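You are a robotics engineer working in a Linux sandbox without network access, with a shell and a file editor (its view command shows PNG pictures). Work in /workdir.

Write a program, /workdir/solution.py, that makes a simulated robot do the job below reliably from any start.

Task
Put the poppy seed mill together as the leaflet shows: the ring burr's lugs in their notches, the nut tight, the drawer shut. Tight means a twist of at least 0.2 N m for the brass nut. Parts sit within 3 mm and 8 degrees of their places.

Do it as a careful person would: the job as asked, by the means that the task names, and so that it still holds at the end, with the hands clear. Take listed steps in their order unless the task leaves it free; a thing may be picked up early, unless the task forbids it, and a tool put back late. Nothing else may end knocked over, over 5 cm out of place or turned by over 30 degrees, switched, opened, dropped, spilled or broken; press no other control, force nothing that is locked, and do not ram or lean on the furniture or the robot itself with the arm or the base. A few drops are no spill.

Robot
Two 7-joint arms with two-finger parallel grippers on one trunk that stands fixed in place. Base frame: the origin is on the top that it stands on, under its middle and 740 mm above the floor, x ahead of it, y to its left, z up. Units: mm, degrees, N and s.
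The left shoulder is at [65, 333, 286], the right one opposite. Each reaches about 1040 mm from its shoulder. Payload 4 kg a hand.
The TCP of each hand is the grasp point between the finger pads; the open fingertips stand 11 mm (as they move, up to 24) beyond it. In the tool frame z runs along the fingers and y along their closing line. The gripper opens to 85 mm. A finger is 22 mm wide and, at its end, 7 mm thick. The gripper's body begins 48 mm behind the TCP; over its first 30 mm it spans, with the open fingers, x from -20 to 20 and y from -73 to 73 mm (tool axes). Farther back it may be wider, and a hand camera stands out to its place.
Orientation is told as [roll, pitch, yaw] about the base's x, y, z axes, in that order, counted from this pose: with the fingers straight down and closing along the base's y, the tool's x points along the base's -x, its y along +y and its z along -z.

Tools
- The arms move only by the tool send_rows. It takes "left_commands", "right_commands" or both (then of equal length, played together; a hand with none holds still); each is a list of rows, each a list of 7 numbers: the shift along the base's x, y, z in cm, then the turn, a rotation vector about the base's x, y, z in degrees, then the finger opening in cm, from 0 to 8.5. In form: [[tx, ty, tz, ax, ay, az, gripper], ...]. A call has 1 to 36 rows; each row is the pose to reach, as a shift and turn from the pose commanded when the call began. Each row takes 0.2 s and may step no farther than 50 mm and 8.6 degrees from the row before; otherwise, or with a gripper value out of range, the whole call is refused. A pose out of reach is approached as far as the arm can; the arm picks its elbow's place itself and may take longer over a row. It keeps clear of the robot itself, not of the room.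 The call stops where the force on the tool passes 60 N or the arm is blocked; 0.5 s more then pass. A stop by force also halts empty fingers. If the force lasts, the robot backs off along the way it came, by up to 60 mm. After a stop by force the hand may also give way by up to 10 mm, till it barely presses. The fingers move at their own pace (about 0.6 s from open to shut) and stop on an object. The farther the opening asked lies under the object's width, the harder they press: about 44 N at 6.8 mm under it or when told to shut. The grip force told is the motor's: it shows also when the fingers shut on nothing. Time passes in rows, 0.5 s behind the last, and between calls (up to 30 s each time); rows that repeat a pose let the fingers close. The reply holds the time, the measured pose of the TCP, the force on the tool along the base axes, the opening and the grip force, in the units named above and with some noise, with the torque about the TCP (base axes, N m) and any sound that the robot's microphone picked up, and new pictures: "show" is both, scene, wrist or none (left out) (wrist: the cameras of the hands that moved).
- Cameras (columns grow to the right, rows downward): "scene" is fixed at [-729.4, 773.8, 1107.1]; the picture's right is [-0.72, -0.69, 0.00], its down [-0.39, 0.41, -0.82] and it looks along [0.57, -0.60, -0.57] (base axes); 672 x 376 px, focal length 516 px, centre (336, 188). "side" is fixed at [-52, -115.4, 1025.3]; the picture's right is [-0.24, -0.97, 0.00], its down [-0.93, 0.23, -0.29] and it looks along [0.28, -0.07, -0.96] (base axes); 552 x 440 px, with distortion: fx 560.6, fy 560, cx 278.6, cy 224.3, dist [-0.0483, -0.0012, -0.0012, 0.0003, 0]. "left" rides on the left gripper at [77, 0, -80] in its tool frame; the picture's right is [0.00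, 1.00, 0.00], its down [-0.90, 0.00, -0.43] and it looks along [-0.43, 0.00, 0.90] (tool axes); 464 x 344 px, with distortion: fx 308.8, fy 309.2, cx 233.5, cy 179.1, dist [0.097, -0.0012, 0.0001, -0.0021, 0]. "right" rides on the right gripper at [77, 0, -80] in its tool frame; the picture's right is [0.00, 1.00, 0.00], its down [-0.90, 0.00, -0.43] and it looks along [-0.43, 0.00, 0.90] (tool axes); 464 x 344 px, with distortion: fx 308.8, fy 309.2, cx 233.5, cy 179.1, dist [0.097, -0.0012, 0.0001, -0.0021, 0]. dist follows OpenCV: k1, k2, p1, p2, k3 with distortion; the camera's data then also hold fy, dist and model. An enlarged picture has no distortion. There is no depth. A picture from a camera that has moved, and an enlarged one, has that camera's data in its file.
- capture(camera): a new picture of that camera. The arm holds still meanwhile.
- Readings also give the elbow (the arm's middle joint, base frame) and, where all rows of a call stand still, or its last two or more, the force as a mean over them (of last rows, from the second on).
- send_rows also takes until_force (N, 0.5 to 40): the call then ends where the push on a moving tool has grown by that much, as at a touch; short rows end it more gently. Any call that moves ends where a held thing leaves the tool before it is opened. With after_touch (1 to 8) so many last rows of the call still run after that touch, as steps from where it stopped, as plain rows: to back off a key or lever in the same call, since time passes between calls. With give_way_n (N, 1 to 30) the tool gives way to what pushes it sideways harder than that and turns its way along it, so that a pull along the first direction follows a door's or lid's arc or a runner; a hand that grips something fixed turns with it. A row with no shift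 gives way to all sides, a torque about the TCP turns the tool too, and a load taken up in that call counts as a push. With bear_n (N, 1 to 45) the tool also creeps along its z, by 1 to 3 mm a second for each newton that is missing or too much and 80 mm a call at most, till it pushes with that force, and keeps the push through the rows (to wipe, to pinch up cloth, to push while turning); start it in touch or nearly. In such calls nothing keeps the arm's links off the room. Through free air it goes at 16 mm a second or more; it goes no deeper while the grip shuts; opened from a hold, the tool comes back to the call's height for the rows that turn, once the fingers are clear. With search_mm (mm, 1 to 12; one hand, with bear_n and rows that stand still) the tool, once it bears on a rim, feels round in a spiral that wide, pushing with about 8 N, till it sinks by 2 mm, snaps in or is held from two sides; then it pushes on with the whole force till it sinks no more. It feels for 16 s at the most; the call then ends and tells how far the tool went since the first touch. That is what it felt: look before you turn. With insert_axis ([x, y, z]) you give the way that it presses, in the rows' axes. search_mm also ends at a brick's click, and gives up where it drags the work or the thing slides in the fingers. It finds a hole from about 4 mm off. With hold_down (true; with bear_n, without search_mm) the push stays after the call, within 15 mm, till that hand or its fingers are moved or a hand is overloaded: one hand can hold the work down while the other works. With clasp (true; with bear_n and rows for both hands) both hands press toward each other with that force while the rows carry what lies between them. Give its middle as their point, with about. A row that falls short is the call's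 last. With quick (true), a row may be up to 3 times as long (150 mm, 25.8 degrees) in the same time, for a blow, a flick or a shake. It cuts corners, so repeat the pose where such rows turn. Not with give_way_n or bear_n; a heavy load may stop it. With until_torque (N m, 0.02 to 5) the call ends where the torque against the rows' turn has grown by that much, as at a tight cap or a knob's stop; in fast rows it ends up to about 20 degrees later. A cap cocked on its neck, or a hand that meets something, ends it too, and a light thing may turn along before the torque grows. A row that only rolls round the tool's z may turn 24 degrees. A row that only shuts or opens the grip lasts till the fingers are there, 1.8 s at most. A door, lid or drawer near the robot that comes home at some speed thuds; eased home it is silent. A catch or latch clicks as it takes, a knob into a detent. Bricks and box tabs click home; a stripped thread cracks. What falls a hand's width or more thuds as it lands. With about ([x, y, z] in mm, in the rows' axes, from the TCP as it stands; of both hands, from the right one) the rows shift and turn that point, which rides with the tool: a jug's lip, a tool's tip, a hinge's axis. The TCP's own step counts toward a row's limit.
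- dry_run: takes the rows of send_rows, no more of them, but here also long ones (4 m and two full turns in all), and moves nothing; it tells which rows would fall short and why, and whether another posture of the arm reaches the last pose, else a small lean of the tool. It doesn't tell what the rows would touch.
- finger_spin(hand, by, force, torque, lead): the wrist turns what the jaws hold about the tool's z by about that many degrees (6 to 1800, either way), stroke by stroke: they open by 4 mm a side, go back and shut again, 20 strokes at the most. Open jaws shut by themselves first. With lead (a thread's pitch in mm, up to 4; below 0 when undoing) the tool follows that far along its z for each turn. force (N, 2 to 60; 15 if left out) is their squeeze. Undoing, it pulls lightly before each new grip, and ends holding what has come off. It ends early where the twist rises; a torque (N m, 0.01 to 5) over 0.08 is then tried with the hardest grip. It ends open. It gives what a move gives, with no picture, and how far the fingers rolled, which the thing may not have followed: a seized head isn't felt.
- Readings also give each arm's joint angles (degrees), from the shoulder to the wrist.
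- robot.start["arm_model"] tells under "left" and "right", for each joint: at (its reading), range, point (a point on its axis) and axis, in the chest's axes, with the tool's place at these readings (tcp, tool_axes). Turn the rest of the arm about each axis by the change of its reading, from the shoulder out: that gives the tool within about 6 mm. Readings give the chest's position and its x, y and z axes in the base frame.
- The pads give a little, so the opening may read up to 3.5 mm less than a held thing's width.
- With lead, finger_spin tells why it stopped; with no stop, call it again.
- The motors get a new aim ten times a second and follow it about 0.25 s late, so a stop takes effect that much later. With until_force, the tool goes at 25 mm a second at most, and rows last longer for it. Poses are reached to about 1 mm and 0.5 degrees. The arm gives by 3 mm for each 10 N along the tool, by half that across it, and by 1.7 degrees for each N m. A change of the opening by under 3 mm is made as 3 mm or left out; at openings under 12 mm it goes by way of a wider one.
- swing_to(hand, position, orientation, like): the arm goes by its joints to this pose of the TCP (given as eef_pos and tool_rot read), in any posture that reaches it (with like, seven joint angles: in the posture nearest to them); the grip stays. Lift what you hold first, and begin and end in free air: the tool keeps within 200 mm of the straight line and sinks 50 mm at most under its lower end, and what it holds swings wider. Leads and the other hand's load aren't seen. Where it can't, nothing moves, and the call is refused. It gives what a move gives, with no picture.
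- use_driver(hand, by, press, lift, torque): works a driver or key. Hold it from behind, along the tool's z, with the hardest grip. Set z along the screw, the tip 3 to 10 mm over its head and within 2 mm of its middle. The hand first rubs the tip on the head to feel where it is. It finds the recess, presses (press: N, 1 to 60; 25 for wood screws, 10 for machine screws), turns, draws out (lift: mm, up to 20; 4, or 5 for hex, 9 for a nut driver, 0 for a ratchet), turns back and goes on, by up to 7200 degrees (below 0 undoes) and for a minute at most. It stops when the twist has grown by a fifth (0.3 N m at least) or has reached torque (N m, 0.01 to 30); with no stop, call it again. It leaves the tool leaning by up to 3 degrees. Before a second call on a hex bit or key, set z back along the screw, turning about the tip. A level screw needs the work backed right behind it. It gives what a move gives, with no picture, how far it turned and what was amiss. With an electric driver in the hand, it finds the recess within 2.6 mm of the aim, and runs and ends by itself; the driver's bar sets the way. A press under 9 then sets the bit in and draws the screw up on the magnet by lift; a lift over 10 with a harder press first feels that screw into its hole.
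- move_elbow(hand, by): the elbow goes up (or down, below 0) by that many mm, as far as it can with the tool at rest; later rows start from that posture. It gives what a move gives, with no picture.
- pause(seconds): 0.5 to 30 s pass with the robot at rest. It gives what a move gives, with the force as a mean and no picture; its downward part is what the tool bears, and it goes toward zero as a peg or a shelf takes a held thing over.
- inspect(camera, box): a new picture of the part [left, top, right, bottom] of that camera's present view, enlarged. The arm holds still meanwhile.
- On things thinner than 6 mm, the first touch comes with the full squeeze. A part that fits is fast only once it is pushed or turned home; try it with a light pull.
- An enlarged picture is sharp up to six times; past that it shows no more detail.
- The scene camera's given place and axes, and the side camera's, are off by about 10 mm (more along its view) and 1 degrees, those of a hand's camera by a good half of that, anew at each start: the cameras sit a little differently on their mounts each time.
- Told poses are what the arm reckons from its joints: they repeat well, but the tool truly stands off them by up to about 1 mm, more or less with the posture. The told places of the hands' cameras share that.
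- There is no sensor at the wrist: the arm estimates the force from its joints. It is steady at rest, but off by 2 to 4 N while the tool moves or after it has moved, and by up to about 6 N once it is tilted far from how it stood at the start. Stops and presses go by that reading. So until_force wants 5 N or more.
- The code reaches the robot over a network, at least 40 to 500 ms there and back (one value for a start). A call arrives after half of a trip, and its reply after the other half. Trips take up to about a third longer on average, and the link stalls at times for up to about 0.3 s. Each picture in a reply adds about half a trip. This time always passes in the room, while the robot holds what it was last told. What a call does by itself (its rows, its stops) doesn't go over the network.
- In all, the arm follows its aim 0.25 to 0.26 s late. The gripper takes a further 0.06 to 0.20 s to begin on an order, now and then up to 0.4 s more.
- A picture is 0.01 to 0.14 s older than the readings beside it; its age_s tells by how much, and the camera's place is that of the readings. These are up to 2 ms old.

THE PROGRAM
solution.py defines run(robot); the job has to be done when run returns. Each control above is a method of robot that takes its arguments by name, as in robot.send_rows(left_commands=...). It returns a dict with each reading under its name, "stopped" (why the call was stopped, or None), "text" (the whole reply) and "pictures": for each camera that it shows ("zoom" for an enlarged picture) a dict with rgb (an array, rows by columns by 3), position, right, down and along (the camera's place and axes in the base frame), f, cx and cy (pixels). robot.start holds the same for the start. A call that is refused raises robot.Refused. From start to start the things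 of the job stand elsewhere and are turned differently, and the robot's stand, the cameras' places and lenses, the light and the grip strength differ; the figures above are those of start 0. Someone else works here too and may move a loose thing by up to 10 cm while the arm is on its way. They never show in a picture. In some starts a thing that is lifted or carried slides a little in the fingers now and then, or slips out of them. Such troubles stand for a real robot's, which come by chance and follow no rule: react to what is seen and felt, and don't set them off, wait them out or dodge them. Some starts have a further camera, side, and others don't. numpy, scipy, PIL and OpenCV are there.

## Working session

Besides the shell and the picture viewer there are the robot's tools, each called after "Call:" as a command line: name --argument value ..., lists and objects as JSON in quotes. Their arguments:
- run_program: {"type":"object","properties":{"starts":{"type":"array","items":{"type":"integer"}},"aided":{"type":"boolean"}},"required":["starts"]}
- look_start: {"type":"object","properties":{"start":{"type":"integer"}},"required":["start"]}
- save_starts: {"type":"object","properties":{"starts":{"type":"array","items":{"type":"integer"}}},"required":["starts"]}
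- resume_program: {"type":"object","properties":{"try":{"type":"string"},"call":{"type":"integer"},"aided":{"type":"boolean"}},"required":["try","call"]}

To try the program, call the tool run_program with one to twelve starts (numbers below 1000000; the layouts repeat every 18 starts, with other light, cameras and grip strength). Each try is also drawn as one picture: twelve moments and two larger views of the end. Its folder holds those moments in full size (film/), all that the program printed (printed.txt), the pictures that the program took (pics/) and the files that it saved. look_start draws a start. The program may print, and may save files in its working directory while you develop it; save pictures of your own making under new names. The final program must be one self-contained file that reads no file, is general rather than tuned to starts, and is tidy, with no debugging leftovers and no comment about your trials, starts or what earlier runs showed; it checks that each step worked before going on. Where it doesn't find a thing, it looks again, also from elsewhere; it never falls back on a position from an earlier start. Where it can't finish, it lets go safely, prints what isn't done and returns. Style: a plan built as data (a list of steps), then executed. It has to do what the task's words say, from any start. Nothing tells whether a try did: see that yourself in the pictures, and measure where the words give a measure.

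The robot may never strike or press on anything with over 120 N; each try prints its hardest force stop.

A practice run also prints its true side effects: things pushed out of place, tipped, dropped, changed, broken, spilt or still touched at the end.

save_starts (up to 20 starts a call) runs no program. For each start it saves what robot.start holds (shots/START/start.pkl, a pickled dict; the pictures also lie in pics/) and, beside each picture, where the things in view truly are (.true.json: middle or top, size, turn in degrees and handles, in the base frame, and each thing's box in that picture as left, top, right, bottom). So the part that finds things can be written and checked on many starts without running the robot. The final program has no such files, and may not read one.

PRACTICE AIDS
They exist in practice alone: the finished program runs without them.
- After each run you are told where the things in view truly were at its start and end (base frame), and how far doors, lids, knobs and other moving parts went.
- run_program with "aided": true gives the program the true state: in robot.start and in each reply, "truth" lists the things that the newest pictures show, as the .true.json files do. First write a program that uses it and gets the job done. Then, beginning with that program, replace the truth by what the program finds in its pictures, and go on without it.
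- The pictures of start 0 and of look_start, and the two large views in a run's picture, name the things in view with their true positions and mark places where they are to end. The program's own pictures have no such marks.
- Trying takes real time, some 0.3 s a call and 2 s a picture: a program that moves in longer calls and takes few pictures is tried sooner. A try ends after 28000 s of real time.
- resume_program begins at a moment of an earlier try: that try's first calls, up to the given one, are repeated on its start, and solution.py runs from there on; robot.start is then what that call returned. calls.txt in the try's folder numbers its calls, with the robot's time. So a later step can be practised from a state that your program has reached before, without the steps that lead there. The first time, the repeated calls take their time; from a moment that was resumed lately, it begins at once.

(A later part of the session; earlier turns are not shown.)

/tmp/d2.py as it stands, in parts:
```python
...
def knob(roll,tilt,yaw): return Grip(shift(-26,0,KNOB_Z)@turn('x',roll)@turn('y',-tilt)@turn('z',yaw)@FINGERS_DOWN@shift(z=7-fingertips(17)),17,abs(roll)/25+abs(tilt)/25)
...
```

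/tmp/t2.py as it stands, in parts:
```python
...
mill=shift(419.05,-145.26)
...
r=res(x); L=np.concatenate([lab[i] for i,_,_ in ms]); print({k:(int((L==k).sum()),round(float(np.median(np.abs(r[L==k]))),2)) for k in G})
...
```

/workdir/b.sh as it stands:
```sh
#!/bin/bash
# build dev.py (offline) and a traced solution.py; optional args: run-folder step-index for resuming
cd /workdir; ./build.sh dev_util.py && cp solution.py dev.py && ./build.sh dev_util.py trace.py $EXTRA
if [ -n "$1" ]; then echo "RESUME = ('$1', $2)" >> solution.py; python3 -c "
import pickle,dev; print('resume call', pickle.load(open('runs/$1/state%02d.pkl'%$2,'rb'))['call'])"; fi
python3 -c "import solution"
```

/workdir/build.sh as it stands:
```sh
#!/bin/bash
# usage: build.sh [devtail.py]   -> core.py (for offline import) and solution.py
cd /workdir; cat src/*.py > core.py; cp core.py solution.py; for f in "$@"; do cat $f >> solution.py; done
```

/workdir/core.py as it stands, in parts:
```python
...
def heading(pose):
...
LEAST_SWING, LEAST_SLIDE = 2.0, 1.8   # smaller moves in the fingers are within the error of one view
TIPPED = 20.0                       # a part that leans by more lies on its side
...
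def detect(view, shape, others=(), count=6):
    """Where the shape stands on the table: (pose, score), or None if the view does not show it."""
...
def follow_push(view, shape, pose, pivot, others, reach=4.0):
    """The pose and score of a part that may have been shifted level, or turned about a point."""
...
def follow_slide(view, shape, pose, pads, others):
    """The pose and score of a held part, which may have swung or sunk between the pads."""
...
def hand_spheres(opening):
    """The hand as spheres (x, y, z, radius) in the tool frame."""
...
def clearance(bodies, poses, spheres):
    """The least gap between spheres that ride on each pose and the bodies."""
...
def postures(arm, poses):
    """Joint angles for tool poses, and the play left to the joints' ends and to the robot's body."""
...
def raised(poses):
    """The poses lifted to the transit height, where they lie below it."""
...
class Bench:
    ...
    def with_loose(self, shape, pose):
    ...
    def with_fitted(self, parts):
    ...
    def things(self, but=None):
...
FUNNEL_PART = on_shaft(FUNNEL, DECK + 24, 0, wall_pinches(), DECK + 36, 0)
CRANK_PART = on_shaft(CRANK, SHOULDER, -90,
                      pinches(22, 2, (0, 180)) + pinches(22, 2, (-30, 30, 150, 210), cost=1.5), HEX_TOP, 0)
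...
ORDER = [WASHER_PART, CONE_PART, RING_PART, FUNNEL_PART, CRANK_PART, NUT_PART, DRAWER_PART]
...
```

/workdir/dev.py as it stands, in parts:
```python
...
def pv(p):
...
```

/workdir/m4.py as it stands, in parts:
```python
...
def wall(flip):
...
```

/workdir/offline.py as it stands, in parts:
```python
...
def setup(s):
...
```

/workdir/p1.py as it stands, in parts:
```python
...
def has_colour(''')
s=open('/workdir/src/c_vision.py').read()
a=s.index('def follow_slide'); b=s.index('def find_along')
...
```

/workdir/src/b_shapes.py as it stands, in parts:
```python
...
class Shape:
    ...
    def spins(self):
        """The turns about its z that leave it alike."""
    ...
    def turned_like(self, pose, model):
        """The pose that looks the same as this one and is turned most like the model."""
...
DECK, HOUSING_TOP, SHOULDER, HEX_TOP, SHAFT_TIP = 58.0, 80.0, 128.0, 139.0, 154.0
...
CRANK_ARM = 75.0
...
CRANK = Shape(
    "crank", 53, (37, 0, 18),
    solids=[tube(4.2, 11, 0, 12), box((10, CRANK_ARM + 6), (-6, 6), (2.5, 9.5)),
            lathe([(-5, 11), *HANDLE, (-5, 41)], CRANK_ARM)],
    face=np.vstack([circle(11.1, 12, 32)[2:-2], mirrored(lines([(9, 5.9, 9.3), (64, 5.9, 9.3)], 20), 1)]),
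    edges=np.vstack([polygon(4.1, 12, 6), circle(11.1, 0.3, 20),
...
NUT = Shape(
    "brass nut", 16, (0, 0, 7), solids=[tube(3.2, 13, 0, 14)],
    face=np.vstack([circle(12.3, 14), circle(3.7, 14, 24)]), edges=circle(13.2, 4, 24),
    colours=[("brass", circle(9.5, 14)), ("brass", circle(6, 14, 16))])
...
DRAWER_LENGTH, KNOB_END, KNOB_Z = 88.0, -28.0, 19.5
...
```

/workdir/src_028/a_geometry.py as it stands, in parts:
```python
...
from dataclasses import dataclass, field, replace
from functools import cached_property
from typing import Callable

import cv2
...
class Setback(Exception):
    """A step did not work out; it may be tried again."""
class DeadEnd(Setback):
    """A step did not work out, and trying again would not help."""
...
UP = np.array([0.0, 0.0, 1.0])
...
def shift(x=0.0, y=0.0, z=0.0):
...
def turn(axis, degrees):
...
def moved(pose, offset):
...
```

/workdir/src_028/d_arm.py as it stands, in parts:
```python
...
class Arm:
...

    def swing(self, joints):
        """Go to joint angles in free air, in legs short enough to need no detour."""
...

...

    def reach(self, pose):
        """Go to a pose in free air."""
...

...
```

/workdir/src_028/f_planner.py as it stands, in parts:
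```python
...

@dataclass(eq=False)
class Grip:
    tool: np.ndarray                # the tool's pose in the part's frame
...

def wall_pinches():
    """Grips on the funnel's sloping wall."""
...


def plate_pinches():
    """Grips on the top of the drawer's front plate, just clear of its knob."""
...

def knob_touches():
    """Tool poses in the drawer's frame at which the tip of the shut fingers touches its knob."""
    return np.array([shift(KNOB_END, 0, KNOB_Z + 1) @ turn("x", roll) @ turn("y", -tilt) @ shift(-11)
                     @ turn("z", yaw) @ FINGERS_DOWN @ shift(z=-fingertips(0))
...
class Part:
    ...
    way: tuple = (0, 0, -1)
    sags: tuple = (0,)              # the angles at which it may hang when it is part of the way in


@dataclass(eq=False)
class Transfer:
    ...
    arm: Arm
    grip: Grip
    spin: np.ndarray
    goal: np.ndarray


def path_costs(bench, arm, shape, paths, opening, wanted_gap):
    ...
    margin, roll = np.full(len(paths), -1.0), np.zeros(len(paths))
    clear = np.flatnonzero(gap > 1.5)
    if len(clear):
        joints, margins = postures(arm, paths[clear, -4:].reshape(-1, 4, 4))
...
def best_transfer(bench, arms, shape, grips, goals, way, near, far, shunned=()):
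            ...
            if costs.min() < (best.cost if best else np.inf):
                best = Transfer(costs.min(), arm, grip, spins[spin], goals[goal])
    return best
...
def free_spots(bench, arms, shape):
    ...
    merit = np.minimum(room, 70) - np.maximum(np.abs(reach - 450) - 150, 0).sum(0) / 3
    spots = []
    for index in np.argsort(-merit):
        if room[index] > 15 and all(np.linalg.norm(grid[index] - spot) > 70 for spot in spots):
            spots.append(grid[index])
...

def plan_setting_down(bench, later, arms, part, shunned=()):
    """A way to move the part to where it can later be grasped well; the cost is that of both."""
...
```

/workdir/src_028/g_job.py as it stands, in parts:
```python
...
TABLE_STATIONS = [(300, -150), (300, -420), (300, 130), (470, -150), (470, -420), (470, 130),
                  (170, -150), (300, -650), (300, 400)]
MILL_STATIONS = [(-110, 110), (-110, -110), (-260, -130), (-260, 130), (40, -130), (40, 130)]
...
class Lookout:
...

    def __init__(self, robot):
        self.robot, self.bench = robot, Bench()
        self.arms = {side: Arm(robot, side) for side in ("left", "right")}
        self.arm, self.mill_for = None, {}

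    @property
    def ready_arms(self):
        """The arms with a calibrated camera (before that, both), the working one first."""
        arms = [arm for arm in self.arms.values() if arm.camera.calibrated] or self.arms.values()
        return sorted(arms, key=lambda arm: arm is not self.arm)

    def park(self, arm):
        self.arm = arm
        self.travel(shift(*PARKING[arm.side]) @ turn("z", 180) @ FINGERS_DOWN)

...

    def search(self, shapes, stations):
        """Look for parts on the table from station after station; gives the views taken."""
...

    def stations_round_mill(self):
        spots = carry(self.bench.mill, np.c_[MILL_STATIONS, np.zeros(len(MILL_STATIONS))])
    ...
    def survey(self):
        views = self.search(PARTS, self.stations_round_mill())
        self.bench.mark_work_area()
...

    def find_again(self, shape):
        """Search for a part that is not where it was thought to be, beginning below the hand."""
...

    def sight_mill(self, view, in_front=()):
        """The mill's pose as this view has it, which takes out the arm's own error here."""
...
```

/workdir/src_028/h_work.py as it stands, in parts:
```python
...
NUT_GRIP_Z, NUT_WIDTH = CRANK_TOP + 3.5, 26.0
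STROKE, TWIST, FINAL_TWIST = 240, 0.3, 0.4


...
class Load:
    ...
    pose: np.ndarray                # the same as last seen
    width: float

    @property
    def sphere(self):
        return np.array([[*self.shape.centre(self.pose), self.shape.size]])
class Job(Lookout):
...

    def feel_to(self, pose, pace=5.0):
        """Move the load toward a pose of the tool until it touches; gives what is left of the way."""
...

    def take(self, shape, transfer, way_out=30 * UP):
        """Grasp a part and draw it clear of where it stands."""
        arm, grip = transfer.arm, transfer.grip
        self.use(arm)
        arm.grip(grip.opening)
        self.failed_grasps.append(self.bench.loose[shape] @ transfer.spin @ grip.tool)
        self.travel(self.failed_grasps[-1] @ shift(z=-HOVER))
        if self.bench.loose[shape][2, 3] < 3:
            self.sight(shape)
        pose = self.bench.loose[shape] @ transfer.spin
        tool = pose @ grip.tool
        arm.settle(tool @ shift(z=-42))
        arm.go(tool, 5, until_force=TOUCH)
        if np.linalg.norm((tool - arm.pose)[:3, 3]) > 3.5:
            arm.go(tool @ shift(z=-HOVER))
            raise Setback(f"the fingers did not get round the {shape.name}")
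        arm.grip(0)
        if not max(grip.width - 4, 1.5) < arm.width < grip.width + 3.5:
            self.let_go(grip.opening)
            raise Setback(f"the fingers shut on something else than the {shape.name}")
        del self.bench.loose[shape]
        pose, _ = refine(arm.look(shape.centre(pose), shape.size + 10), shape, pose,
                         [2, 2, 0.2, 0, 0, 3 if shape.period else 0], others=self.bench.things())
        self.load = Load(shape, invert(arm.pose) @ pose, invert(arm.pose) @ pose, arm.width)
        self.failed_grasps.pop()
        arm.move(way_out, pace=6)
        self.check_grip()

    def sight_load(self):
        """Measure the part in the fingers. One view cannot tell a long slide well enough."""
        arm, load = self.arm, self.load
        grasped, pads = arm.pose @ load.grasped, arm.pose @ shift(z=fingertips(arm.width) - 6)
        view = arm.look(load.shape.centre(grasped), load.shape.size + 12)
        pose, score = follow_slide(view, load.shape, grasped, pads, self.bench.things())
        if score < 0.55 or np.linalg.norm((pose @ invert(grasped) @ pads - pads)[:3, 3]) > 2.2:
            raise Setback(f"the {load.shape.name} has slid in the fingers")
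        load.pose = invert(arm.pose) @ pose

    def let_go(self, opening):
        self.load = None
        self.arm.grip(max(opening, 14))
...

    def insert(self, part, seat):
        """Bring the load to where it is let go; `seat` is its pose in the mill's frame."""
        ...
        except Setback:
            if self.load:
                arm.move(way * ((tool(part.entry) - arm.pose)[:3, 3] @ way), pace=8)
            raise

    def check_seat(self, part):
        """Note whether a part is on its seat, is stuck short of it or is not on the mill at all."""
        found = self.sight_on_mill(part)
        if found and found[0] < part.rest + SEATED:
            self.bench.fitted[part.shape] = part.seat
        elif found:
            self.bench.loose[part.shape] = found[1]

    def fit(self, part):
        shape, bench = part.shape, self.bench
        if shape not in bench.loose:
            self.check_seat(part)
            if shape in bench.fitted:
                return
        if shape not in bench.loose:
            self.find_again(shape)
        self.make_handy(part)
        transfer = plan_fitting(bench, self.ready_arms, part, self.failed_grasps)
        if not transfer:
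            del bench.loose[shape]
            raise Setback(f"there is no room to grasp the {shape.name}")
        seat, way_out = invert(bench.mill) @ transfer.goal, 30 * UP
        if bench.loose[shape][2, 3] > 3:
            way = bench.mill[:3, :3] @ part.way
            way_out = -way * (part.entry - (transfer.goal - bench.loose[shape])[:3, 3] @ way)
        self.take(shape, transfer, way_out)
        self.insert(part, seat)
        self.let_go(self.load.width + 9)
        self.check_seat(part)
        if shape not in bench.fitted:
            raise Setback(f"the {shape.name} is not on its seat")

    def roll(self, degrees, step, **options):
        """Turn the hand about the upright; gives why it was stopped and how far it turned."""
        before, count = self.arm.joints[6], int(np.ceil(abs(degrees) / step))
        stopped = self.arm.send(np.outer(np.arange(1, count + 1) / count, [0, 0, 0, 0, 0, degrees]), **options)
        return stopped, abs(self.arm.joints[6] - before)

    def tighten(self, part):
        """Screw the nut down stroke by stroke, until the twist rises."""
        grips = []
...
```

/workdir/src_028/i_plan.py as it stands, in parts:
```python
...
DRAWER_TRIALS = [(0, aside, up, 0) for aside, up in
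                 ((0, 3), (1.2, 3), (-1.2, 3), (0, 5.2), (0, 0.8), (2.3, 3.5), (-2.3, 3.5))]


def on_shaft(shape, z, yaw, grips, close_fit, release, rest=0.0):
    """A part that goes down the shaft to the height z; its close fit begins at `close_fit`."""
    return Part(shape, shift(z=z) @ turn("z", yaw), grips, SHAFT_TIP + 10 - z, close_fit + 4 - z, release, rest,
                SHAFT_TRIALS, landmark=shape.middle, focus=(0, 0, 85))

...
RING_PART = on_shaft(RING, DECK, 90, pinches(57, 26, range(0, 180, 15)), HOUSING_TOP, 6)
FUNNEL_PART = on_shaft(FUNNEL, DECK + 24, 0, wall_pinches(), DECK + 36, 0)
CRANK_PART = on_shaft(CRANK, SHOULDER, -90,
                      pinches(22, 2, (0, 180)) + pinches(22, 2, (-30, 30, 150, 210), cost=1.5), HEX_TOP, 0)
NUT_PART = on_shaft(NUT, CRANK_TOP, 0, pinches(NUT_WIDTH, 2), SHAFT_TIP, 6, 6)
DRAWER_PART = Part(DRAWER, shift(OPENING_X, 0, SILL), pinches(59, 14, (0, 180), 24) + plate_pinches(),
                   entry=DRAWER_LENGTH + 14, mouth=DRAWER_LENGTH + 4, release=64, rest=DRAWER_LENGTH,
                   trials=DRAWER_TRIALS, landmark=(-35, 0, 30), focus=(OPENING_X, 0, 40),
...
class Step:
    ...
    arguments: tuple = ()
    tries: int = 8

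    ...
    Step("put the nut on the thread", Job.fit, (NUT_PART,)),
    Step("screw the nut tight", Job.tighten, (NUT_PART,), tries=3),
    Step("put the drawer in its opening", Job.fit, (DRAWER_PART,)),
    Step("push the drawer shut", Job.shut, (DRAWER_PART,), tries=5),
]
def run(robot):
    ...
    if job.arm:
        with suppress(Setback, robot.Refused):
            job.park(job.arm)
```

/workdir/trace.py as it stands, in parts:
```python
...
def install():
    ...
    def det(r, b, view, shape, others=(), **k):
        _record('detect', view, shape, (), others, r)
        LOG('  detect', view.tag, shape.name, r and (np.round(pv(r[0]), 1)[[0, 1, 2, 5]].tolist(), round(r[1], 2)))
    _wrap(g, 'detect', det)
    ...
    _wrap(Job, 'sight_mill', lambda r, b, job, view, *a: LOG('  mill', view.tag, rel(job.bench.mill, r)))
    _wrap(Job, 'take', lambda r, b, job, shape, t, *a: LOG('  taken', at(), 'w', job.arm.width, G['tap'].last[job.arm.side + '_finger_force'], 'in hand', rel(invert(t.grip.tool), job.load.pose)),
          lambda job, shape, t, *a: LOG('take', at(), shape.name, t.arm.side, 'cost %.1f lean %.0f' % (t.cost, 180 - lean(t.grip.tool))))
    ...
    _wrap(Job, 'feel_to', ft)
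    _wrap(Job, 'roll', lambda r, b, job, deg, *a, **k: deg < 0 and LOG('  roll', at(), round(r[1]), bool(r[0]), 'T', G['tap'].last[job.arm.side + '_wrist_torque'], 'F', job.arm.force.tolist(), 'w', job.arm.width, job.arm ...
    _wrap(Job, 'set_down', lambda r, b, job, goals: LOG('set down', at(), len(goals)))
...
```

```bash
cd /workdir && cat > p3.py <<'E'
from sub import sub
def cut(name,a,b,new):
    p='/workdir/src/'+name; s=open(p).read(); i=s.index(a); j=s.index(b,i) if b else len(s); open(p,'w').write(s[:i]+new+s[j:])
F='f_planner.py'
cut(F,'def wall_pinches','def plate_pinches','''def slanting_pinches(width, x, z):
    """Grips across an upright axis that suit a part both standing and lying toward its y."""
    return [Grip(shift(x, 0, z) @ turn("x", slant) @ turn("z", yaw) @ FINGERS_DOWN
                 @ shift(z=2.5 - fingertips(width)), width, (abs(slant) - 42) ** 2 / 200)
            for yaw in (90, 270) for slant in (42, -42, 32, -32, 52, -52, 22, -22, 60, -60)]


def wall_pinches(tilts):
    """Grips on the funnel's sloping wall."""
    return [Grip(shift(45.75, 0, 40) @ turn("y", 29) @ turn("z", yaw) @ turn("y", tilt) @ FINGERS_DOWN
                 @ shift(z=20 - abs(tilt) / 6 - fingertips(4)), 4.0, abs(tilt) / 12)
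            for yaw in (90, 270) for tilt in tilts]


''')
sub(F,'shift(KNOB_END, 0, KNOB_Z + 1) @','shift(KNOB_END, 0, KNOB_Z + 2.5) @')
sub(F,'''@dataclass(eq=False)
class Part:''','''def knob_sag(back):
    """How far the knob hangs low, at the most, with the drawer wedged in the play of its opening."""
    return min(4.5 * (back + 24) / max(DRAWER_LENGTH + 4 - back, 1), 15)


@dataclass(eq=False)
class Part:''')
sub(F,'''when it is part of the way in
''','''when it is part of the way in
    righting: tuple = ()            # the grips by which it is stood up when it has fallen over
''')
sub(F,'''    grip: Grip
    spin: np.ndarray
''','''    grip: Grip
    source: np.ndarray
    spin: np.ndarray
''')
sub(F,'''    clear = np.flatnonzero(gap > 1.5)
''','''    clear = np.flatnonzero((gap > 1.5) & ((points[..., 2] - spheres[:, 3]).min((1, 2)) > 0.5))
''')
sub(F,'Transfer(costs.min(), arm, grip, spins[spin], goals[goal])','Transfer(costs.min(), arm, grip, pose, spins[spin], goals[goal])')
cut(F,'def plan_setting_down',None,'''def standing_places(bench, arms, shape):
    """Upright poses on all free spots, turned every way."""
    return np.array([spot @ turn("z", yaw) @ shift(-shape.middle[0])
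                     for spot in free_spots(bench, arms, shape) for yaw in range(0, 360, 30)])


def plan_righting(bench, arms, part, shunned=()):
    return best_transfer(bench, arms, part.shape, part.righting,
                         standing_places(bench, arms, part.shape), -UP, 0, 45, shunned)


def plan_setting_down(bench, later, arms, part, shunned=()):
    """A way to move the part to where it can later be grasped well; the cost is that of both."""
    shape, best = part.shape, None
    for spot in free_spots(bench, arms, shape):
        for yaw in np.arange(0, shape.period, 45) if shape.period else [0]:
            goal = spot @ turn("z", yaw) @ shift(-shape.middle[0])
            second = plan_fitting(later.with_loose(shape, goal), arms, part)
            first = second and best_transfer(bench, arms, shape, part.grips,
                                             goal @ shape.spins, -UP, 0, 45, shunned)
            if first and first.cost + second.cost < (best.cost if best else np.inf):
                best = replace(first, cost=first.cost + second.cost)
        if best and best.cost < AWKWARD:
            break
    return best
''')
sub(F,'''    spots = []
    for index in np.argsort(-merit):
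        if room[index] > 15 and all(''','''    spots = []
    for index in np.argsort(-merit):
        if room[index] > min(15, room.max() / 2) and all(''')
G='g_job.py'
sub(G,'''                  (170, -150), (300, -650), (300, 400)]''','''                  (170, -150), (300, -650), (300, 400), (30, -170), (30, 170)]''')
cut(G,'    def search(self','    def stations_round_mill','''    def search(self, shapes, views, finders=(detect,)):
        """Look for parts on the table in view after view; gives the views that it took."""
        scores, taken = dict.fromkeys(shapes, 0.5), []
        for view in views:
            taken.append(view)
            for shape in [shape for shape in shapes if scores[shape] < SURE]:
                for find in finders:
                    found = find(view, shape, self.bench.things(shape))
                    if found and found[1] > scores[shape]:
                        self.bench.loose[shape], scores[shape] = found
            if min(scores.values()) >= SURE:
                break
        return taken

''')
sub(G,'self.search(PARTS, self.stations_round_mill())','self.search(PARTS, self.overviews(self.stations_round_mill()))')
cut(G,'    def find_again','    def sight_mill','''    def find_again(self, shape, lost_at):
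        """Search for a part that may have fallen over, beginning where it was lost."""
        views = chain(self.overviews([lost_at], 330),
                      self.overviews([lost_at, *self.stations_round_mill(), *TABLE_STATIONS]))
        self.search([shape], views, (detect, detect_tipped))
        if shape not in self.bench.loose:
            raise DeadEnd(f"the {shape.name} is not in sight")

    def sight(self, shape):
        """Measure a loose part from close by, and make sure that nothing round it has been moved."""
        loose, expected = self.bench.loose, self.bench.loose[shape]
        centre = shape.centre(expected)
        wide, changed = self.arm.look(centre, 400), []
        for other, old in loose.items():
            near = np.linalg.norm(other.centre(old) - centre) < 200 + other.size
            found = near and lean(old) < TIPPED and detect(wide, other, self.bench.things(other))
            if found and found[1] > SURE and has_moved(other, old, other.turned_like(found[0], old)):
                loose[other] = found[0]
                changed.append(other.name)
        if changed:
            raise Setback(f"the {' and the '.join(changed)} stood elsewhere")
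        view, others = self.arm.look(centre, shape.size + 22), self.bench.things(shape)
        if lean(expected) > TIPPED:
            found = follow_push(view, shape, expected, centre, others)
            found = found[1] > 0.5 and found
        else:
            found = detect(view, shape, others)
        if not found:
            del loose[shape]
            raise Setback(f"the {shape.name} is gone from its place")
        loose[shape] = shape.turned_like(found[0], expected)
        if has_moved(shape, expected, loose[shape]):
            raise Setback(f"the {shape.name} stood elsewhere")
        return loose[shape]

''')
sub('a_geometry.py','from functools import cached_property\n','from functools import cached_property\nfrom itertools import chain\n')
H='h_work.py'
sub(H,'STROKE, TWIST, FINAL_TWIST = 240, 0.3, 0.4\n','''STROKE, STROKE_TWIST = 240, 0.3     # a stroke on the nut, and the twist in N m that ends it
PROOFS = [(120, 0.35), (30, 0.22)]  # turns and twists to prove it tight; a weak grip slips at the first
PUSH_PATH = [*range(102, 70, -8), *range(70, 6, -4), *np.arange(6, -4.1, -1.25)]
''')
sub(H,'''    width: float

    @property
    def sphere''','''    score: float                    # how well it showed when it was grasped
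    width: float

    @property
    def sphere''')
cut(H,'    def __init__(self, robot):','    def feel_to','''    def __init__(self, robot):
        super().__init__(robot)
        self.load, self.failed_grasps, self.mishap_at = None, [], TABLE_STATIONS[0]
        self.mishaps = (Setback, robot.Refused, ValueError, cv2.error)

    @property
    def holding(self):
        return self.load is not None and self.arm.width > self.load.width - 2.5

    def check_grip(self):
        if not self.holding:
            raise Setback(f"the {self.load.shape.name} slipped out of the fingers")

''')
cut(H,'    def take(self','    def insert','''    def take(self, shape, transfer, way_out=30 * UP):
        """Grasp a part and draw it clear of where it stands, on the table or on the mill."""
        arm, grip, on_table = transfer.arm, transfer.grip, shape in self.bench.loose
        self.use(arm)
        arm.grip(grip.opening)
        self.failed_grasps.append(transfer.source @ transfer.spin @ grip.tool)
        self.travel(self.failed_grasps[-1] @ shift(z=-HOVER))
        pose = (self.sight(shape) if on_table else transfer.source) @ transfer.spin
        tool = pose @ grip.tool
        self.bench.loose.pop(shape, None)
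        arm.settle(tool @ shift(z=-42))
        arm.go(tool, 5, until_force=TOUCH)
        if np.linalg.norm((tool - arm.pose)[:3, 3]) > 3.5:
            arm.go(tool @ shift(z=-HOVER))
            raise Setback(f"the fingers did not get round the {shape.name}")
        arm.grip(0)
        if not max(grip.width - 4, 1.5) < arm.width < grip.width + 3.5:
            self.let_go(grip.opening)
            raise Setback(f"the fingers shut on something else than the {shape.name}")
        pose, score = follow_push(arm.look(shape.centre(pose), shape.size + 10), shape, pose,
                                  arm.pads[:3, 3], self.bench.things())
        self.load = Load(shape, invert(arm.pose) @ pose, invert(arm.pose) @ pose, score, arm.width)
        arm.move(way_out, pace=6)
        try:
            self.check_grip()
            self.sight_load()
        except Setback:
            if on_table and self.holding:
                self.put_down(pose)
            raise
        self.failed_grasps.pop()

    def sight_load(self):
        """Measure the part in the fingers. One view cannot tell a long slide well enough."""
        arm, load = self.arm, self.load
        grasped, pads = arm.pose @ load.grasped, arm.pads
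        view = arm.look(load.shape.centre(grasped), load.shape.size + 12)
        pose, score = follow_slide(view, load.shape, grasped, pads, self.bench.things())
        slide = np.linalg.norm((pose @ invert(grasped) @ pads - pads)[:3, 3])
        if slide > LEAST_SLIDE or score < min(0.45, 0.7 * load.score):
            raise Setback(f"the {load.shape.name} has slid in the fingers")
        load.pose = invert(arm.pose) @ pose

    def let_go(self, opening):
        self.load = None
        self.arm.grip(max(opening, 14))
        self.arm.reach(self.arm.pose @ shift(z=-35))

    def put_down(self, goal):
        """Lower the load on to the table, to a pose right below it."""
        self.feel_to(moved(goal @ invert(self.load.pose), -4 * UP))
        self.bench.loose[self.load.shape] = goal
        self.let_go(self.load.width + 10)

    def set_down(self, goals):
        """Stand the load on the table, at the handiest of the goal poses."""
        load, tools = self.load, goals @ invert(self.load.pose)
        costs, _ = path_costs(self.bench, self.arm, load.shape, place_paths(tools, -UP, 0, 45),
                              load.width + 10, 14)
        self.travel(moved(tools[costs.argmin()], 60 * UP), load.sphere)
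        self.put_down(goals[costs.argmin()])

    def relocate(self, shape, transfer):
        self.take(shape, transfer)
        self.set_down(transfer.goal[None])

    def make_handy(self, part, earlier=()):
        """See that a part stands upright, and where it is easy to fit once the earlier ones are in."""
        shape, bench = part.shape, self.bench
        if shape not in bench.loose:
            self.find_again(shape, self.mishap_at)
        if lean(bench.loose[shape]) > TIPPED:
            transfer = plan_righting(bench, self.ready_arms, part, self.failed_grasps)
            if not transfer:
                raise DeadEnd(f"there is no room to stand the {shape.name} up")
            self.relocate(shape, transfer)
        later = bench.with_fitted(earlier)
        direct = plan_fitting(later, self.ready_arms, part, self.failed_grasps)
        if not direct or direct.cost > AWKWARD:
            transfer = plan_setting_down(bench, later, self.ready_arms, part, self.failed_grasps)
            if transfer and (not direct or transfer.cost < direct.cost - 1):
                self.relocate(shape, transfer)

''')
sub(H,'''            if self.load:
                arm.move(way''','''            if self.holding:
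                arm.move(way''')
cut(H,'    def check_seat',None,'''    def check_seat(self, part):
        """Note a part as fitted if it is on its seat; gives its pose if it is stuck short of that."""
        back, pose = self.sight_on_mill(part) or (np.inf, None)
        if back > part.rest + SEATED:
            return pose
        self.bench.fitted[part.shape] = part.seat
        return None

    def fit(self, part):
        shape, bench = part.shape, self.bench
        stuck = None if shape in bench.loose or shape in bench.fitted else self.check_seat(part)
        if shape in bench.fitted:
            return
        if stuck is None:
            self.make_handy(part)
        transfer = plan_fitting(bench if stuck is None else bench.with_loose(shape, stuck),
                                self.ready_arms, part, self.failed_grasps)
        if not transfer:
            bench.loose.pop(shape, None)
            raise Setback(f"there is no room to grasp the {shape.name}")
        seat, way = invert(bench.mill) @ transfer.goal, bench.mill[:3, :3] @ part.way
        if stuck is None:
            self.take(shape, transfer)
        else:
            self.take(shape, transfer, -way * (part.entry - (transfer.goal - stuck)[:3, 3] @ way))
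        self.insert(part, seat)
        self.let_go(self.load.width + 9)
        self.check_seat(part)
        if shape not in bench.fitted:
            raise Setback(f"the {shape.name} is not on its seat")

    def check_home(self, part, tolerance):
        """Tell whether a fitted part is all the way home; it is fitted anew if it is not there at all."""
        found = self.sight_on_mill(part)
        if not found:
            del self.bench.fitted[part.shape]
        return found is not None and found[0] < tolerance

    def straddle_nut(self, stroke):
        """Bring the open fingers round the nut, with the wrist wound back for a stroke; gives the pose."""
        choices = []
        for arm in self.ready_arms:
            tools = (self.mill_for[arm.side] @ shift(z=NUT_GRIP_Z + fingertips(NUT_WIDTH))
                     @ NUT.spins @ FINGERS_DOWN)
            joints, margins = postures(arm, tools)
            best = np.abs(joints[:, 6] * arm.chain.roll_sense + stroke / 2).argmin()
            choices.append((min(margins[best], 30), arm, tools[best]))
        _, arm, tool = max(choices, key=lambda item: item[0])
        self.use(arm)
        arm.grip(NUT_WIDTH + 10)
        self.travel(moved(tool, 45 * UP))
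        if arm.go(tool, 5, until_force=TOUCH) and arm.pose[2, 3] > tool[2, 3] + 4:
            raise Setback("the fingers did not get round the nut")
        return tool

    def screw_down(self):
        """Turn the nut stroke by stroke, until the twist has ended two strokes in a row."""
        tool, arm, stops = self.straddle_nut(STROKE), self.arm, 0
        for _ in range(14):
            arm.settle(tool)
            arm.grip(0)
            stopped, stroke = arm.roll(-STROKE, 8, until_torque=STROKE_TWIST)
            arm.grip(NUT_WIDTH + 10)
            stops = stops + 1 if stopped else 0
            if stops == 2:
                break
            arm.roll(stroke + 6, 20)

    def nut_is_tight(self):
        """Try the nut with a measured twist."""
        for degrees, twist in PROOFS:
            tool, arm = self.straddle_nut(degrees), self.arm
            arm.settle(tool)
            reply = arm.read(self.robot.finger_spin(hand=arm.side, by=degrees, force=30, torque=twist, lead=0.01))
            if "torque" in (reply["stopped"] or ""):
                return True
        return False

    def tighten(self, part):
        self.fit(part)
        self.screw_down()
        tight = self.nut_is_tight()
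        if not (self.check_home(part, SEATED) and tight):
            raise Setback("the nut is not tight")

    def shut(self, part):
        """Push the drawer home by its knob. The fingers rise with it as it rights itself on the sill."""
        self.fit(part)
        plan = plan_pushing(self.bench, self.ready_arms, part)
        if not plan:
            raise DeadEnd("there is no room to push the drawer")
        arm, tool = plan
        self.use(arm)
        way, home = self.bench.mill[:3, :3] @ part.way, self.bench.mill @ tool
        path = np.array([moved(home, -way * back - UP * knob_sag(back)) for back in PUSH_PATH])
        arm.grip(0)
        self.travel(moved(path[0], 50 * UP))
        arm.go(path[0], 5, until_force=TOUCH)
        arm.send(np.c_[(path - arm.pose)[:, :3, 3], np.zeros((len(path), 3))], until_force=1.5 * TOUCH)
        arm.move(-15 * way)
        self.let_go(0)
        arm.grip(WIDE_OPEN)
        if not self.check_home(part, SHUT):
            raise Setback("the drawer is not shut")

    def recover(self):
        """Put down what is held, and get the hand clear."""
        arm = self.arm
        if self.holding:
            with suppress(*self.mishaps):
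                self.set_down(standing_places(self.bench, self.ready_arms, self.load.shape))
            self.mishap_at = arm.pose[:2, 3]
        if self.holding:
            arm.move((20 - arm.pose[2, 3]) * UP, pace=8, until_force=TOUCH)
            self.let_go(self.load.width + 10)
        self.load = None
        arm.go(raised(arm.pose))
        arm.grip(WIDE_OPEN)

    def carry_out(self, step):
        """Do a step, trying again after a setback; tells whether it got done."""
        for _ in range(step.tries):
            try:
                step.action(self, *step.arguments)
                return True
            except self.mishaps as mishap:
                print(f"{step.what}: {mishap}")
                if self.arm:
                    self.mishap_at = self.arm.pose[:2, 3]
                    with suppress(*self.mishaps):
                        self.recover()
                if isinstance(mishap, DeadEnd):
                    break
        return False
''')
D='d_arm.py'
sub(D,'''    def swing(self, joints):''','''    @property
    def pads(self):
        """The pose of the spot between the finger pads that holds a part."""
        return self.pose @ shift(z=fingertips(self.width) - 6)

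    def swing(self, joints):''')
sub(D,'''    def reach(self, pose):''','''    def roll(self, degrees, step, **options):
        """Turn the hand about the upright; gives why it was stopped and how far the wrist turned."""
        before, count = self.joints[6], int(np.ceil(abs(degrees) / step))
        stopped = self.send(np.outer(np.arange(1, count + 1) / count, [0, 0, 0, 0, 0, degrees]), **options)
        return stopped, abs(self.joints[6] - before)

    def reach(self, pose):''')
I='i_plan.py'
sub(I,'((0, 3), (1.2, 3), (-1.2, 3), (0, 5.2), (0, 0.8), (2.3, 3.5), (-2.3, 3.5))]','((0, 1.5), (0, 3), (0, 0), (1.2, 1.5), (-1.2, 1.5), (1.2, 3.5), (-1.2, 3.5), (0, -1.5))]')
sub(I,'def on_shaft(shape, z, yaw, grips, close_fit, release, rest=0.0):','def on_shaft(shape, z, yaw, grips, close_fit, release, rest=0.0, righting=()):')
sub(I,'focus=(0, 0, 85))','focus=(0, 0, 85), righting=righting)')
sub(I,'wall_pinches(), DECK + 36, 0)','wall_pinches((0, 20, -20)), DECK + 36, 0,\n                       righting=wall_pinches((20, -20, 35, -35)))')
sub(I,'cost=1.5), HEX_TOP, 0)','cost=1.5), HEX_TOP, 0,\n                      righting=slanting_pinches(22.5, CRANK_ARM, 27))')
sub(I,'mouth=DRAWER_LENGTH + 4','mouth=DRAWER_LENGTH + 7')
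sub(I,'tries: int = 8','tries: int = 12')
sub(I,'tries=3),','tries=5),')
sub(I,'(DRAWER_PART,), tries=5)','(DRAWER_PART,), tries=6)')
sub(I,'with suppress(Setback, robot.Refused):','with suppress(*job.mishaps):')
T='/workdir/trace.py'
s=open(T).read()
s=s.replace("""    _wrap(Job, 'roll', lambda r, b, job, deg, *a, **k: deg < 0 and LOG('  roll', at(), round(r[1]), bool(r[0]), 'T', G['tap'].last[job.arm.side + '_wrist_torque'], 'F', job.arm.force.tolist(), 'w', job.arm.width, job.arm.pose[:3, 3].round(1).tolist(), 'J', job.arm.joints[[2, 6]].tolist()))""",
"""    _wrap(Arm, 'roll', lambda r, b, arm, deg, *a, **k: deg < 0 and LOG('  roll', at(), round(r[1]), bool(r[0]), 'w', arm.width, 'J', arm.joints[[2, 6]].tolist()))
    def fp(r, b, view, shape, pose, pivot, others, reach=4):
        if reach == 4:
            _record('follow_push', view, shape, (pose, pivot), others, r)
            LOG('  push', view.tag, shape.name, np.round(pv(invert(pose) @ r[0]), 1)[[0, 1, 5]].tolist(), round(r[1], 2))
    _wrap(g, 'follow_push', fp)
    def dt(r, b, view, shape, others):
        if shape.rests:
            _record('detect_tipped', view, shape, (), others, r)
            LOG('  tipped', view.tag, shape.name, r and (np.round(pv(r[0]), 1).tolist(), round(r[1], 2)))
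    _wrap(g, 'detect_tipped', dt)""")
s=s.replace("""'w', job.arm.width, G['tap'].last[job.arm.side + '_finger_force'], 'in hand'""","""'w', job.arm.width, G['tap'].last[job.arm.side + '_finger_force'], 'in hand'""")
s=s.replace("round(r[1], 2)","round(float(r[1]), 2)")
open(T,'w').write(s)
E
python3 p3.py && ./b.sh && cat t2.py offline.py | head -90
```

```text
from offline import *
for s in range(18):
    b,arms,T=setup(s); b=b.with_fitted(ORDER[:6]); p=DRAWER_PART
    d=lambda t: f'{t.arm.side[0]}{t.cost:.1f}/{pv(t.grip.tool@FINGERS_DOWN)[3:]}' if t else 'NONE'
    t=plan_fitting(b,arms,p); txt=d(t)
    if not t or t.cost>AWKWARD: txt+=' stage '+d(plan_setting_down(b,b,arms,p))
    q=plan_pushing(b.with_fitted(ORDER),arms,p)
    print(s,txt,'push',q and (q[0].side,pv(q[1]@FINGERS_DOWN)[3:]),flush=True)
import sys, glob, time
from dev import *
MILLS={0:(320,-145),3:(370,-195),4:(320,-145),6:(420,-345),11:(420,-445),13:(420,-245),14:(420,-195),17:(320,-145)}
class Fake:
    def __init__(s,st): s.start=st
def truth(s):
    th={}
    for f in glob.glob(f'/workdir/shots/{s}/pics/*.true.json'):
        for t in json.load(open(f))['things']:
            if t['name']!='leaflet' or abs(t['centre'][1]-MILLS.get(s,(420,-145))[1])<200: th[t['name']]=t
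    return th
def stand(T, sh):
    t = T[sh.name]; return shift(*t['centre'][:2]) @ turn('z', t['yaw'] + (90 if sh is DRAWER else 0)) @ shift(-sh.middle[0])
def setup(s):
    rb=Fake(pickle.load(open(f'/workdir/shots/{s}/start.pkl','rb'))); T=truth(s)
    arms=[Arm(rb,h) for h in ('right','left')]
    b=Bench(shift(*MILLS.get(s,(420,-145))), loose={p.shape:stand(T,p.shape) for p in ORDER}); b.mark_work_area()
    l=T.get('leaflet',dict(centre=[b.mill[0,3]+205,b.mill[1,3]],yaw=0)); b.easel=invert(b.mill)@shift(*l['centre'][:2])@turn('z',(l['yaw']+45)%90-45)@shift(-100)
    return b,arms,T
if __name__=='__main__':
  for s in map(int,sys.argv[2:]) if len(sys.argv)>2 else range(18):
    b,arms,T=setup(s); out=[]; t0=time.time()
    if sys.argv[1]=='r' or s in (6,11) and sys.argv[1]=='c': arms=arms[:1]
    for p in ORDER:
        t=plan_fitting(b,arms,p); d=lambda t: f'{t.arm.side[0]}{t.cost:.1f}/{180-lean(t.grip.tool):.0f}' if t else 'NONE'
        txt=d(t)
        if not t or t.cost>AWKWARD: txt+=' stage '+d(plan_setting_down(b,b,arms,p))
        out.append(p.shape.name.split()[-1 if p.shape not in (CONE,RING) else 0][:4]+' '+txt)
        del b.loose[p.shape]; b.fitted[p.shape]=p.seat
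    print(s,' | '.join(out),f'{time.time()-t0:.0f}s',flush=True)
```

```bash
cd /workdir && cat > t10.py <<'E'
from offline import *
part=CRANK_PART if sys.argv[1]=='c' else FUNNEL_PART; sh=part.shape
for g in part.righting[:0]: print(pv(g.tool), clearance([(shift(),sh.solids)], g.tool[None], hand_spheres(g.opening)))
for s in map(int,sys.argv[2:]):
    b,arms,T=setup(s); b=b.with_fitted(ORDER[:ORDER.index(part)]); c=sh.centre(b.loose[sh]); y0=heading(b.loose[sh]); out=[]; t0=time.time()
    for rest in sh.rests:
        for yaw in ((-25,0,25) if sh is CRANK else range(0,360,60)):
            t=plan_righting(b.with_loose(sh,shift(c[0],c[1])@turn('z',y0+yaw)@rest),arms,part)
            out.append(f'{t.arm.side[0]}{t.cost:.1f}/{180-lean(t.source@t.spin@t.grip.tool):.0f}' if t else 'NONE')
    print(s,c[:2].round(),*out,'%.0fs'%(time.time()-t0),flush=True)
E
(python3 t10.py c 0 1 2 3 4 5 6 7 8 > o1.txt &) ; python3 t10.py c 9 10 11 12 13 14 15 16 17 > o2.txt; sleep 20; cat o1.txt o2.txt
```

```text
0 [ 192. -341.] r5.2/39 r3.0/39 l0.8/39 NONE NONE NONE 3s
1 [ 151. -161.] NONE l8.5/21 r2.6/49 l7.2/29 l7.7/21 l6.4/21 3s
2 [ 404. -291.] l1.4/29 l8.0/21 r12.2/59 NONE NONE NONE 1s
3 [ 230. -243.] NONE NONE r2.3/39 NONE NONE r4.1/49 2s
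4 [  26. -121.] r6.9/39 NONE l9.4/21 NONE NONE NONE 2s
5 [ 447. -303.] r2.9/29 r5.2/29 r6.7/29 NONE l0.8/39 l0.7/39 5s
6 [ 245. -311.] NONE NONE l5.7/21 NONE NONE NONE 1s
7 [ 227. -286.] r6.0/39 r5.0/39 r2.3/39 NONE NONE NONE 3s
8 [317. -82.] NONE NONE NONE l3.6/29 l1.1/39 l1.4/29 2s
9 [ 319. -260.] NONE l6.0/39 l0.8/39 r1.6/29 r1.4/39 NONE 3s
10 [328. -92.] l1.4/39 l0.9/39 l1.4/29 NONE l5.1/39 l1.2/39 6s
11 [ 229. -534.] r6.8/49 r4.1/39 r4.3/39 r9.5/29 l0.7/39 l0.7/39 3s
12 [ 272. -216.] NONE NONE NONE NONE l1.1/39 r1.4/39 2s
13 [ 140. -213.] l6.2/21 l0.9/39 l0.8/39 NONE NONE NONE 1s
14 [ 311. -223.] NONE NONE NONE NONE NONE NONE 1s
15 [ 240. -253.] r0.5/39 l1.0/39 l1.3/29 r7.5/39 r3.2/29 r0.5/39 4s
16 [ 303. -133.] l3.4/21 l6.7/21 r1.5/39 r1.6/39 r1.9/29 l2.0/29 4s
17 [ 204. -144.] NONE NONE l6.6/21 r2.2/39 r3.3/39 l4.0/29 3s
```

```bash
cd /workdir && cat >> sub.py <<'E'
def cut(name,a,b,new):
    p='/workdir/src/'+name; s=open(p).read(); i=s.index(a); j=s.index(b,i) if b else len(s); open(p,'w').write(s[:i]+new+s[j:])
E
cat > p4.py <<'E'
from sub import sub,cut
F='f_planner.py'
cut(F,'def slanting_pinches','def wall_pinches','''def lying_crank_pinches():
    """Slanting grips on the knob, which suit the crank lying and standing; and grips on its lying arm."""
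    on_knob = [Grip(shift(CRANK_ARM, 0, 27) @ turn("x", side * slant) @ turn("z", yaw) @ FINGERS_DOWN
                    @ shift(z=2.5 - fingertips(22.5)), 22.5, (slant - 42) ** 2 / 200)
               for side in (-1, 1) for yaw in (90, 270) for slant in (22, 32, 42, 52, 60)]
    on_arm = [Grip(shift(35, 0, 6) @ turn("x", roll) @ turn("z", yaw) @ turn("y", tilt) @ FINGERS_DOWN
                   @ shift(z=5 - abs(tilt) / 6 - fingertips(7)), 7.0, (tilt / 15) ** 2)
              for roll in (-90, 90) for yaw in (0, 180) for tilt in TILTS[:5]]
    return on_knob + on_arm


''')
cut(F,'def plan_setting_down',None,'''def plan_setting_down(bench, arms, shape, grips, onward, shunned=()):
    """A way to move a part, as it lies, to where its onward move is easy; the cost is that of both."""
    pose, best = bench.loose[shape], None
    lying = moved(pose, -shape.centre(pose) * [1, 1, 0])
    for spot in free_spots(bench, arms, shape):
        for yaw in np.arange(0, 360 if lean(pose) > TIPPED else shape.period or 1, 45):
            goal = spot @ turn("z", yaw) @ lying
            second = onward(goal)
            first = second and best_transfer(bench, arms, shape, grips, goal @ shape.spins, -UP, 0, 45, shunned)
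            if first and first.cost + second.cost < (best.cost if best else np.inf):
                best = replace(first, cost=first.cost + second.cost)
        if best and best.cost < AWKWARD:
            break
    return best
''')
sub(F,'the grips by which it is stood up when it has fallen over','the grips for it when it has fallen over')
sub(F,'''    return best_transfer(bench, arms, part.shape, part.righting,
''','''    return best_transfer(bench, arms, part.shape, part.side_grips,
''')
sub(F,'    righting: tuple = ()    ','    side_grips: tuple = ()  ')
I='i_plan.py'
sub(I,'rest=0.0, righting=()','rest=0.0, side_grips=()')
sub(I,'righting=righting','side_grips=side_grips')
sub(I,'righting=wall','side_grips=wall')
sub(I,'righting=slanting_pinches(22.5, CRANK_ARM, 27)','side_grips=lying_crank_pinches()')
H='h_work.py'
cut(H,'    def make_handy','    def insert','''    def ease(self, shape, grips, onward):
        """Move a part elsewhere if `onward`, which plans its next move from a pose, finds it awkward."""
        direct = onward(self.bench.loose[shape])
        if not direct or direct.cost > AWKWARD:
            transfer = plan_setting_down(self.bench, self.ready_arms, shape, grips, onward, self.failed_grasps)
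            if transfer and (not direct or transfer.cost < direct.cost - 1):
                self.relocate(shape, transfer)

    def make_handy(self, part, earlier=()):
        """See that a part stands upright, and where it is easy to fit once the earlier ones are in."""
        shape, bench = part.shape, self.bench

        def righting(pose):
            return plan_righting(bench.with_loose(shape, pose), self.ready_arms, part, self.failed_grasps)

        def fitting(pose):
            later = bench.with_fitted(earlier).with_loose(shape, pose)
            return plan_fitting(later, self.ready_arms, part, self.failed_grasps)

        if shape not in bench.loose:
            self.find_again(shape, self.mishap_at)
        if lean(bench.loose[shape]) > TIPPED:
            self.ease(shape, part.side_grips, righting)
            transfer = righting(bench.loose[shape])
            if not transfer:
                raise DeadEnd(f"there is no room to stand the {shape.name} up")
            self.relocate(shape, transfer)
        self.ease(shape, part.grips, fitting)

''')
E
python3 p4.py && ./b.sh && cat > t10.py <<'E'
from offline import *
part=CRANK_PART if sys.argv[1]=='c' else FUNNEL_PART; sh=part.shape
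for s in map(int,sys.argv[2:]):
    b,arms,T=setup(s); b=b.with_fitted(ORDER[:ORDER.index(part)]); c=sh.centre(b.loose[sh]); y0=heading(b.loose[sh]); out=[]; t0=time.time()
    d=lambda t: f'{t.arm.side[0]}{t.cost:.1f}/{180-lean(t.source@t.spin@t.grip.tool):.0f}' if t else 'NONE'
    for rest in sh.rests:
        for yaw in ((-20,20) if sh is CRANK else range(0,360,90)):
            p=shift(c[0],c[1])@turn('z',y0+yaw)@rest; on=lambda q: plan_righting(b.with_loose(sh,q),arms,part)
            t=on(p)
            out.append(d(t) if t and t.cost<AWKWARD else '>'+d(plan_setting_down(b.with_loose(sh,p),arms,sh,part.side_grips,on)))
    print(s,c[:2].round(),*out,'%.0fs'%(time.time()-t0),flush=True)
E
(python3 t10.py c 0 1 2 3 4 5 6 7 8 > o1.txt &) ; python3 t10.py c 9 10 11 12 13 14 15 16 17 > o2.txt; sleep 30; cat o1.txt o2.txt
```

```text
0 [ 192. -341.] r4.0/39 l0.8/39 >l3.9/13 >l1.6/9 52s
1 [ 151. -161.] >l1.7/9 r3.8/49 l7.6/21 l6.7/21 30s
2 [ 404. -291.] l2.0/29 >l1.8/9 >l2.1/17 >l1.8/17 46s
3 [ 230. -243.] >l3.7/9 >l4.9/9 >l2.6/9 r3.9/49 51s
4 [  26. -121.] r7.7/39 >l3.6/13 >l5.7/13 >l2.2/9 72s
5 [ 447. -303.] r3.6/29 r6.5/29 l2.2/29 l0.7/39 8s
9 [ 319. -260.] >r3.5/17 l0.8/39 r1.6/29 r6.6/49 18s
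10 [328. -92.] l1.0/39 l1.4/29 >l1.5/9 l1.0/39 20s
11 [ 229. -534.] r5.6/49 r4.2/39 r7.5/29 l0.5/39 4s
12 [ 272. -216.] >l2.1/9 >l2.9/9 l2.0/29 r1.2/39 28s
13 [ 140. -213.] l5.2/21 l0.8/39 >l1.8/9 >l2.0/9 32s
14 [ 311. -223.] >l3.0/13 >l5.8/13 >l5.6/24 >l2.6/13 105s
15 [ 240. -253.] l1.1/39 l1.3/29 r6.3/39 r0.6/39 7s
16 [ 303. -133.] l3.8/21 r2.1/39 r1.4/39 l2.2/29 7s
17 [ 204. -144.] >l4.2/17 l6.4/21 r2.2/39 l3.9/29 25s
```

```bash
cd /workdir && cat o1.txt | tail -3; python3 t10.py f 0 3 7 12 14; ./b.sh 028_start187 9
```

```text
3 [ 230. -243.] >l3.7/9 >l4.9/9 >l2.6/9 r3.9/49 51s
4 [  26. -121.] r7.7/39 >l3.6/13 >l5.7/13 >l2.2/9 72s
5 [ 447. -303.] r3.6/29 r6.5/29 l2.2/29 l0.7/39 8s
0 [252.  70.] l2.5/37 r2.6/46 l2.3/40 r1.9/53 6s
3 [388. -18.] r1.9/53 r2.1/40 l2.2/40 r2.0/46 5s
7 [392.  66.] r1.9/46 l2.5/53 l2.2/53 r1.9/37 5s
12 [428. -22.] l2.5/53 r2.0/61 l2.5/37 r2.1/37 3s
14 [435.  30.] r2.1/53 l2.4/40 r1.9/46 r1.9/53 4s
resume call 355
```

Call:
resume_program --try "028_start187" --call 384

```text
start 187: the program ran to its end; ended at 1466 s after 314 calls; force stops 0; side effects: none; picture: runs/029_start187/film.png
truly, at the start (base frame, mm): thrust washer middle [223.0, -205.0, 4.0], turned -66.0 degrees; cone burr middle [311.0, -215.0, 13.0], turned -96.0 degrees; ring burr middle [401.0, -306.0, 17.0], turned -49.0 degrees; brass funnel middle [392.0, 66.0, 20.0], turned -69.0 degrees; crank middle [227.0, -286.0, 21.0], turned -109.0 degrees; seed drawer middle [207.0, -33.0, 19.0], turned 138.0 degrees; brass nut middle [142.0, -211.0, 7.0], turned -143.0 degrees; leaflet middle [625.0, -125.0, 133.0], turned -91.0 degrees; sugar snowman middle [410.0, 175.0, 24.0], turned -90.0 degrees
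truly, at the end (base frame, mm): thrust washer middle [420.0, -144.0, 62.0], turned -63.0 degrees; cone burr middle [420.0, -144.0, 79.0], turned -84.0 degrees; ring burr middle [419.0, -145.0, 75.0], turned 91.0 degrees; brass funnel middle [420.0, -145.0, 102.0], turned -82.0 degrees; crank middle [420.0, -183.0, 148.0], turned -91.0 degrees; seed drawer middle [400.0, -144.0, 27.0], turned -90.0 degrees; brass nut middle [420.0, -145.0, 147.0], turned -133.0 degrees; iced cake board middle [370.0, 465.0, 11.0], turned -90.0 degrees
#361 t768 put the crank on the shaft's hexagon: the crank is gone from its place
#514 t1100 screw the nut tight: the nut is not tight
#605 t1300 put the drawer in its opening: the left arm was stopped: stopped (left hand): the held thing left the tool; the commanded pose is now the measured one
#666 t1448 The mill is put together.
```

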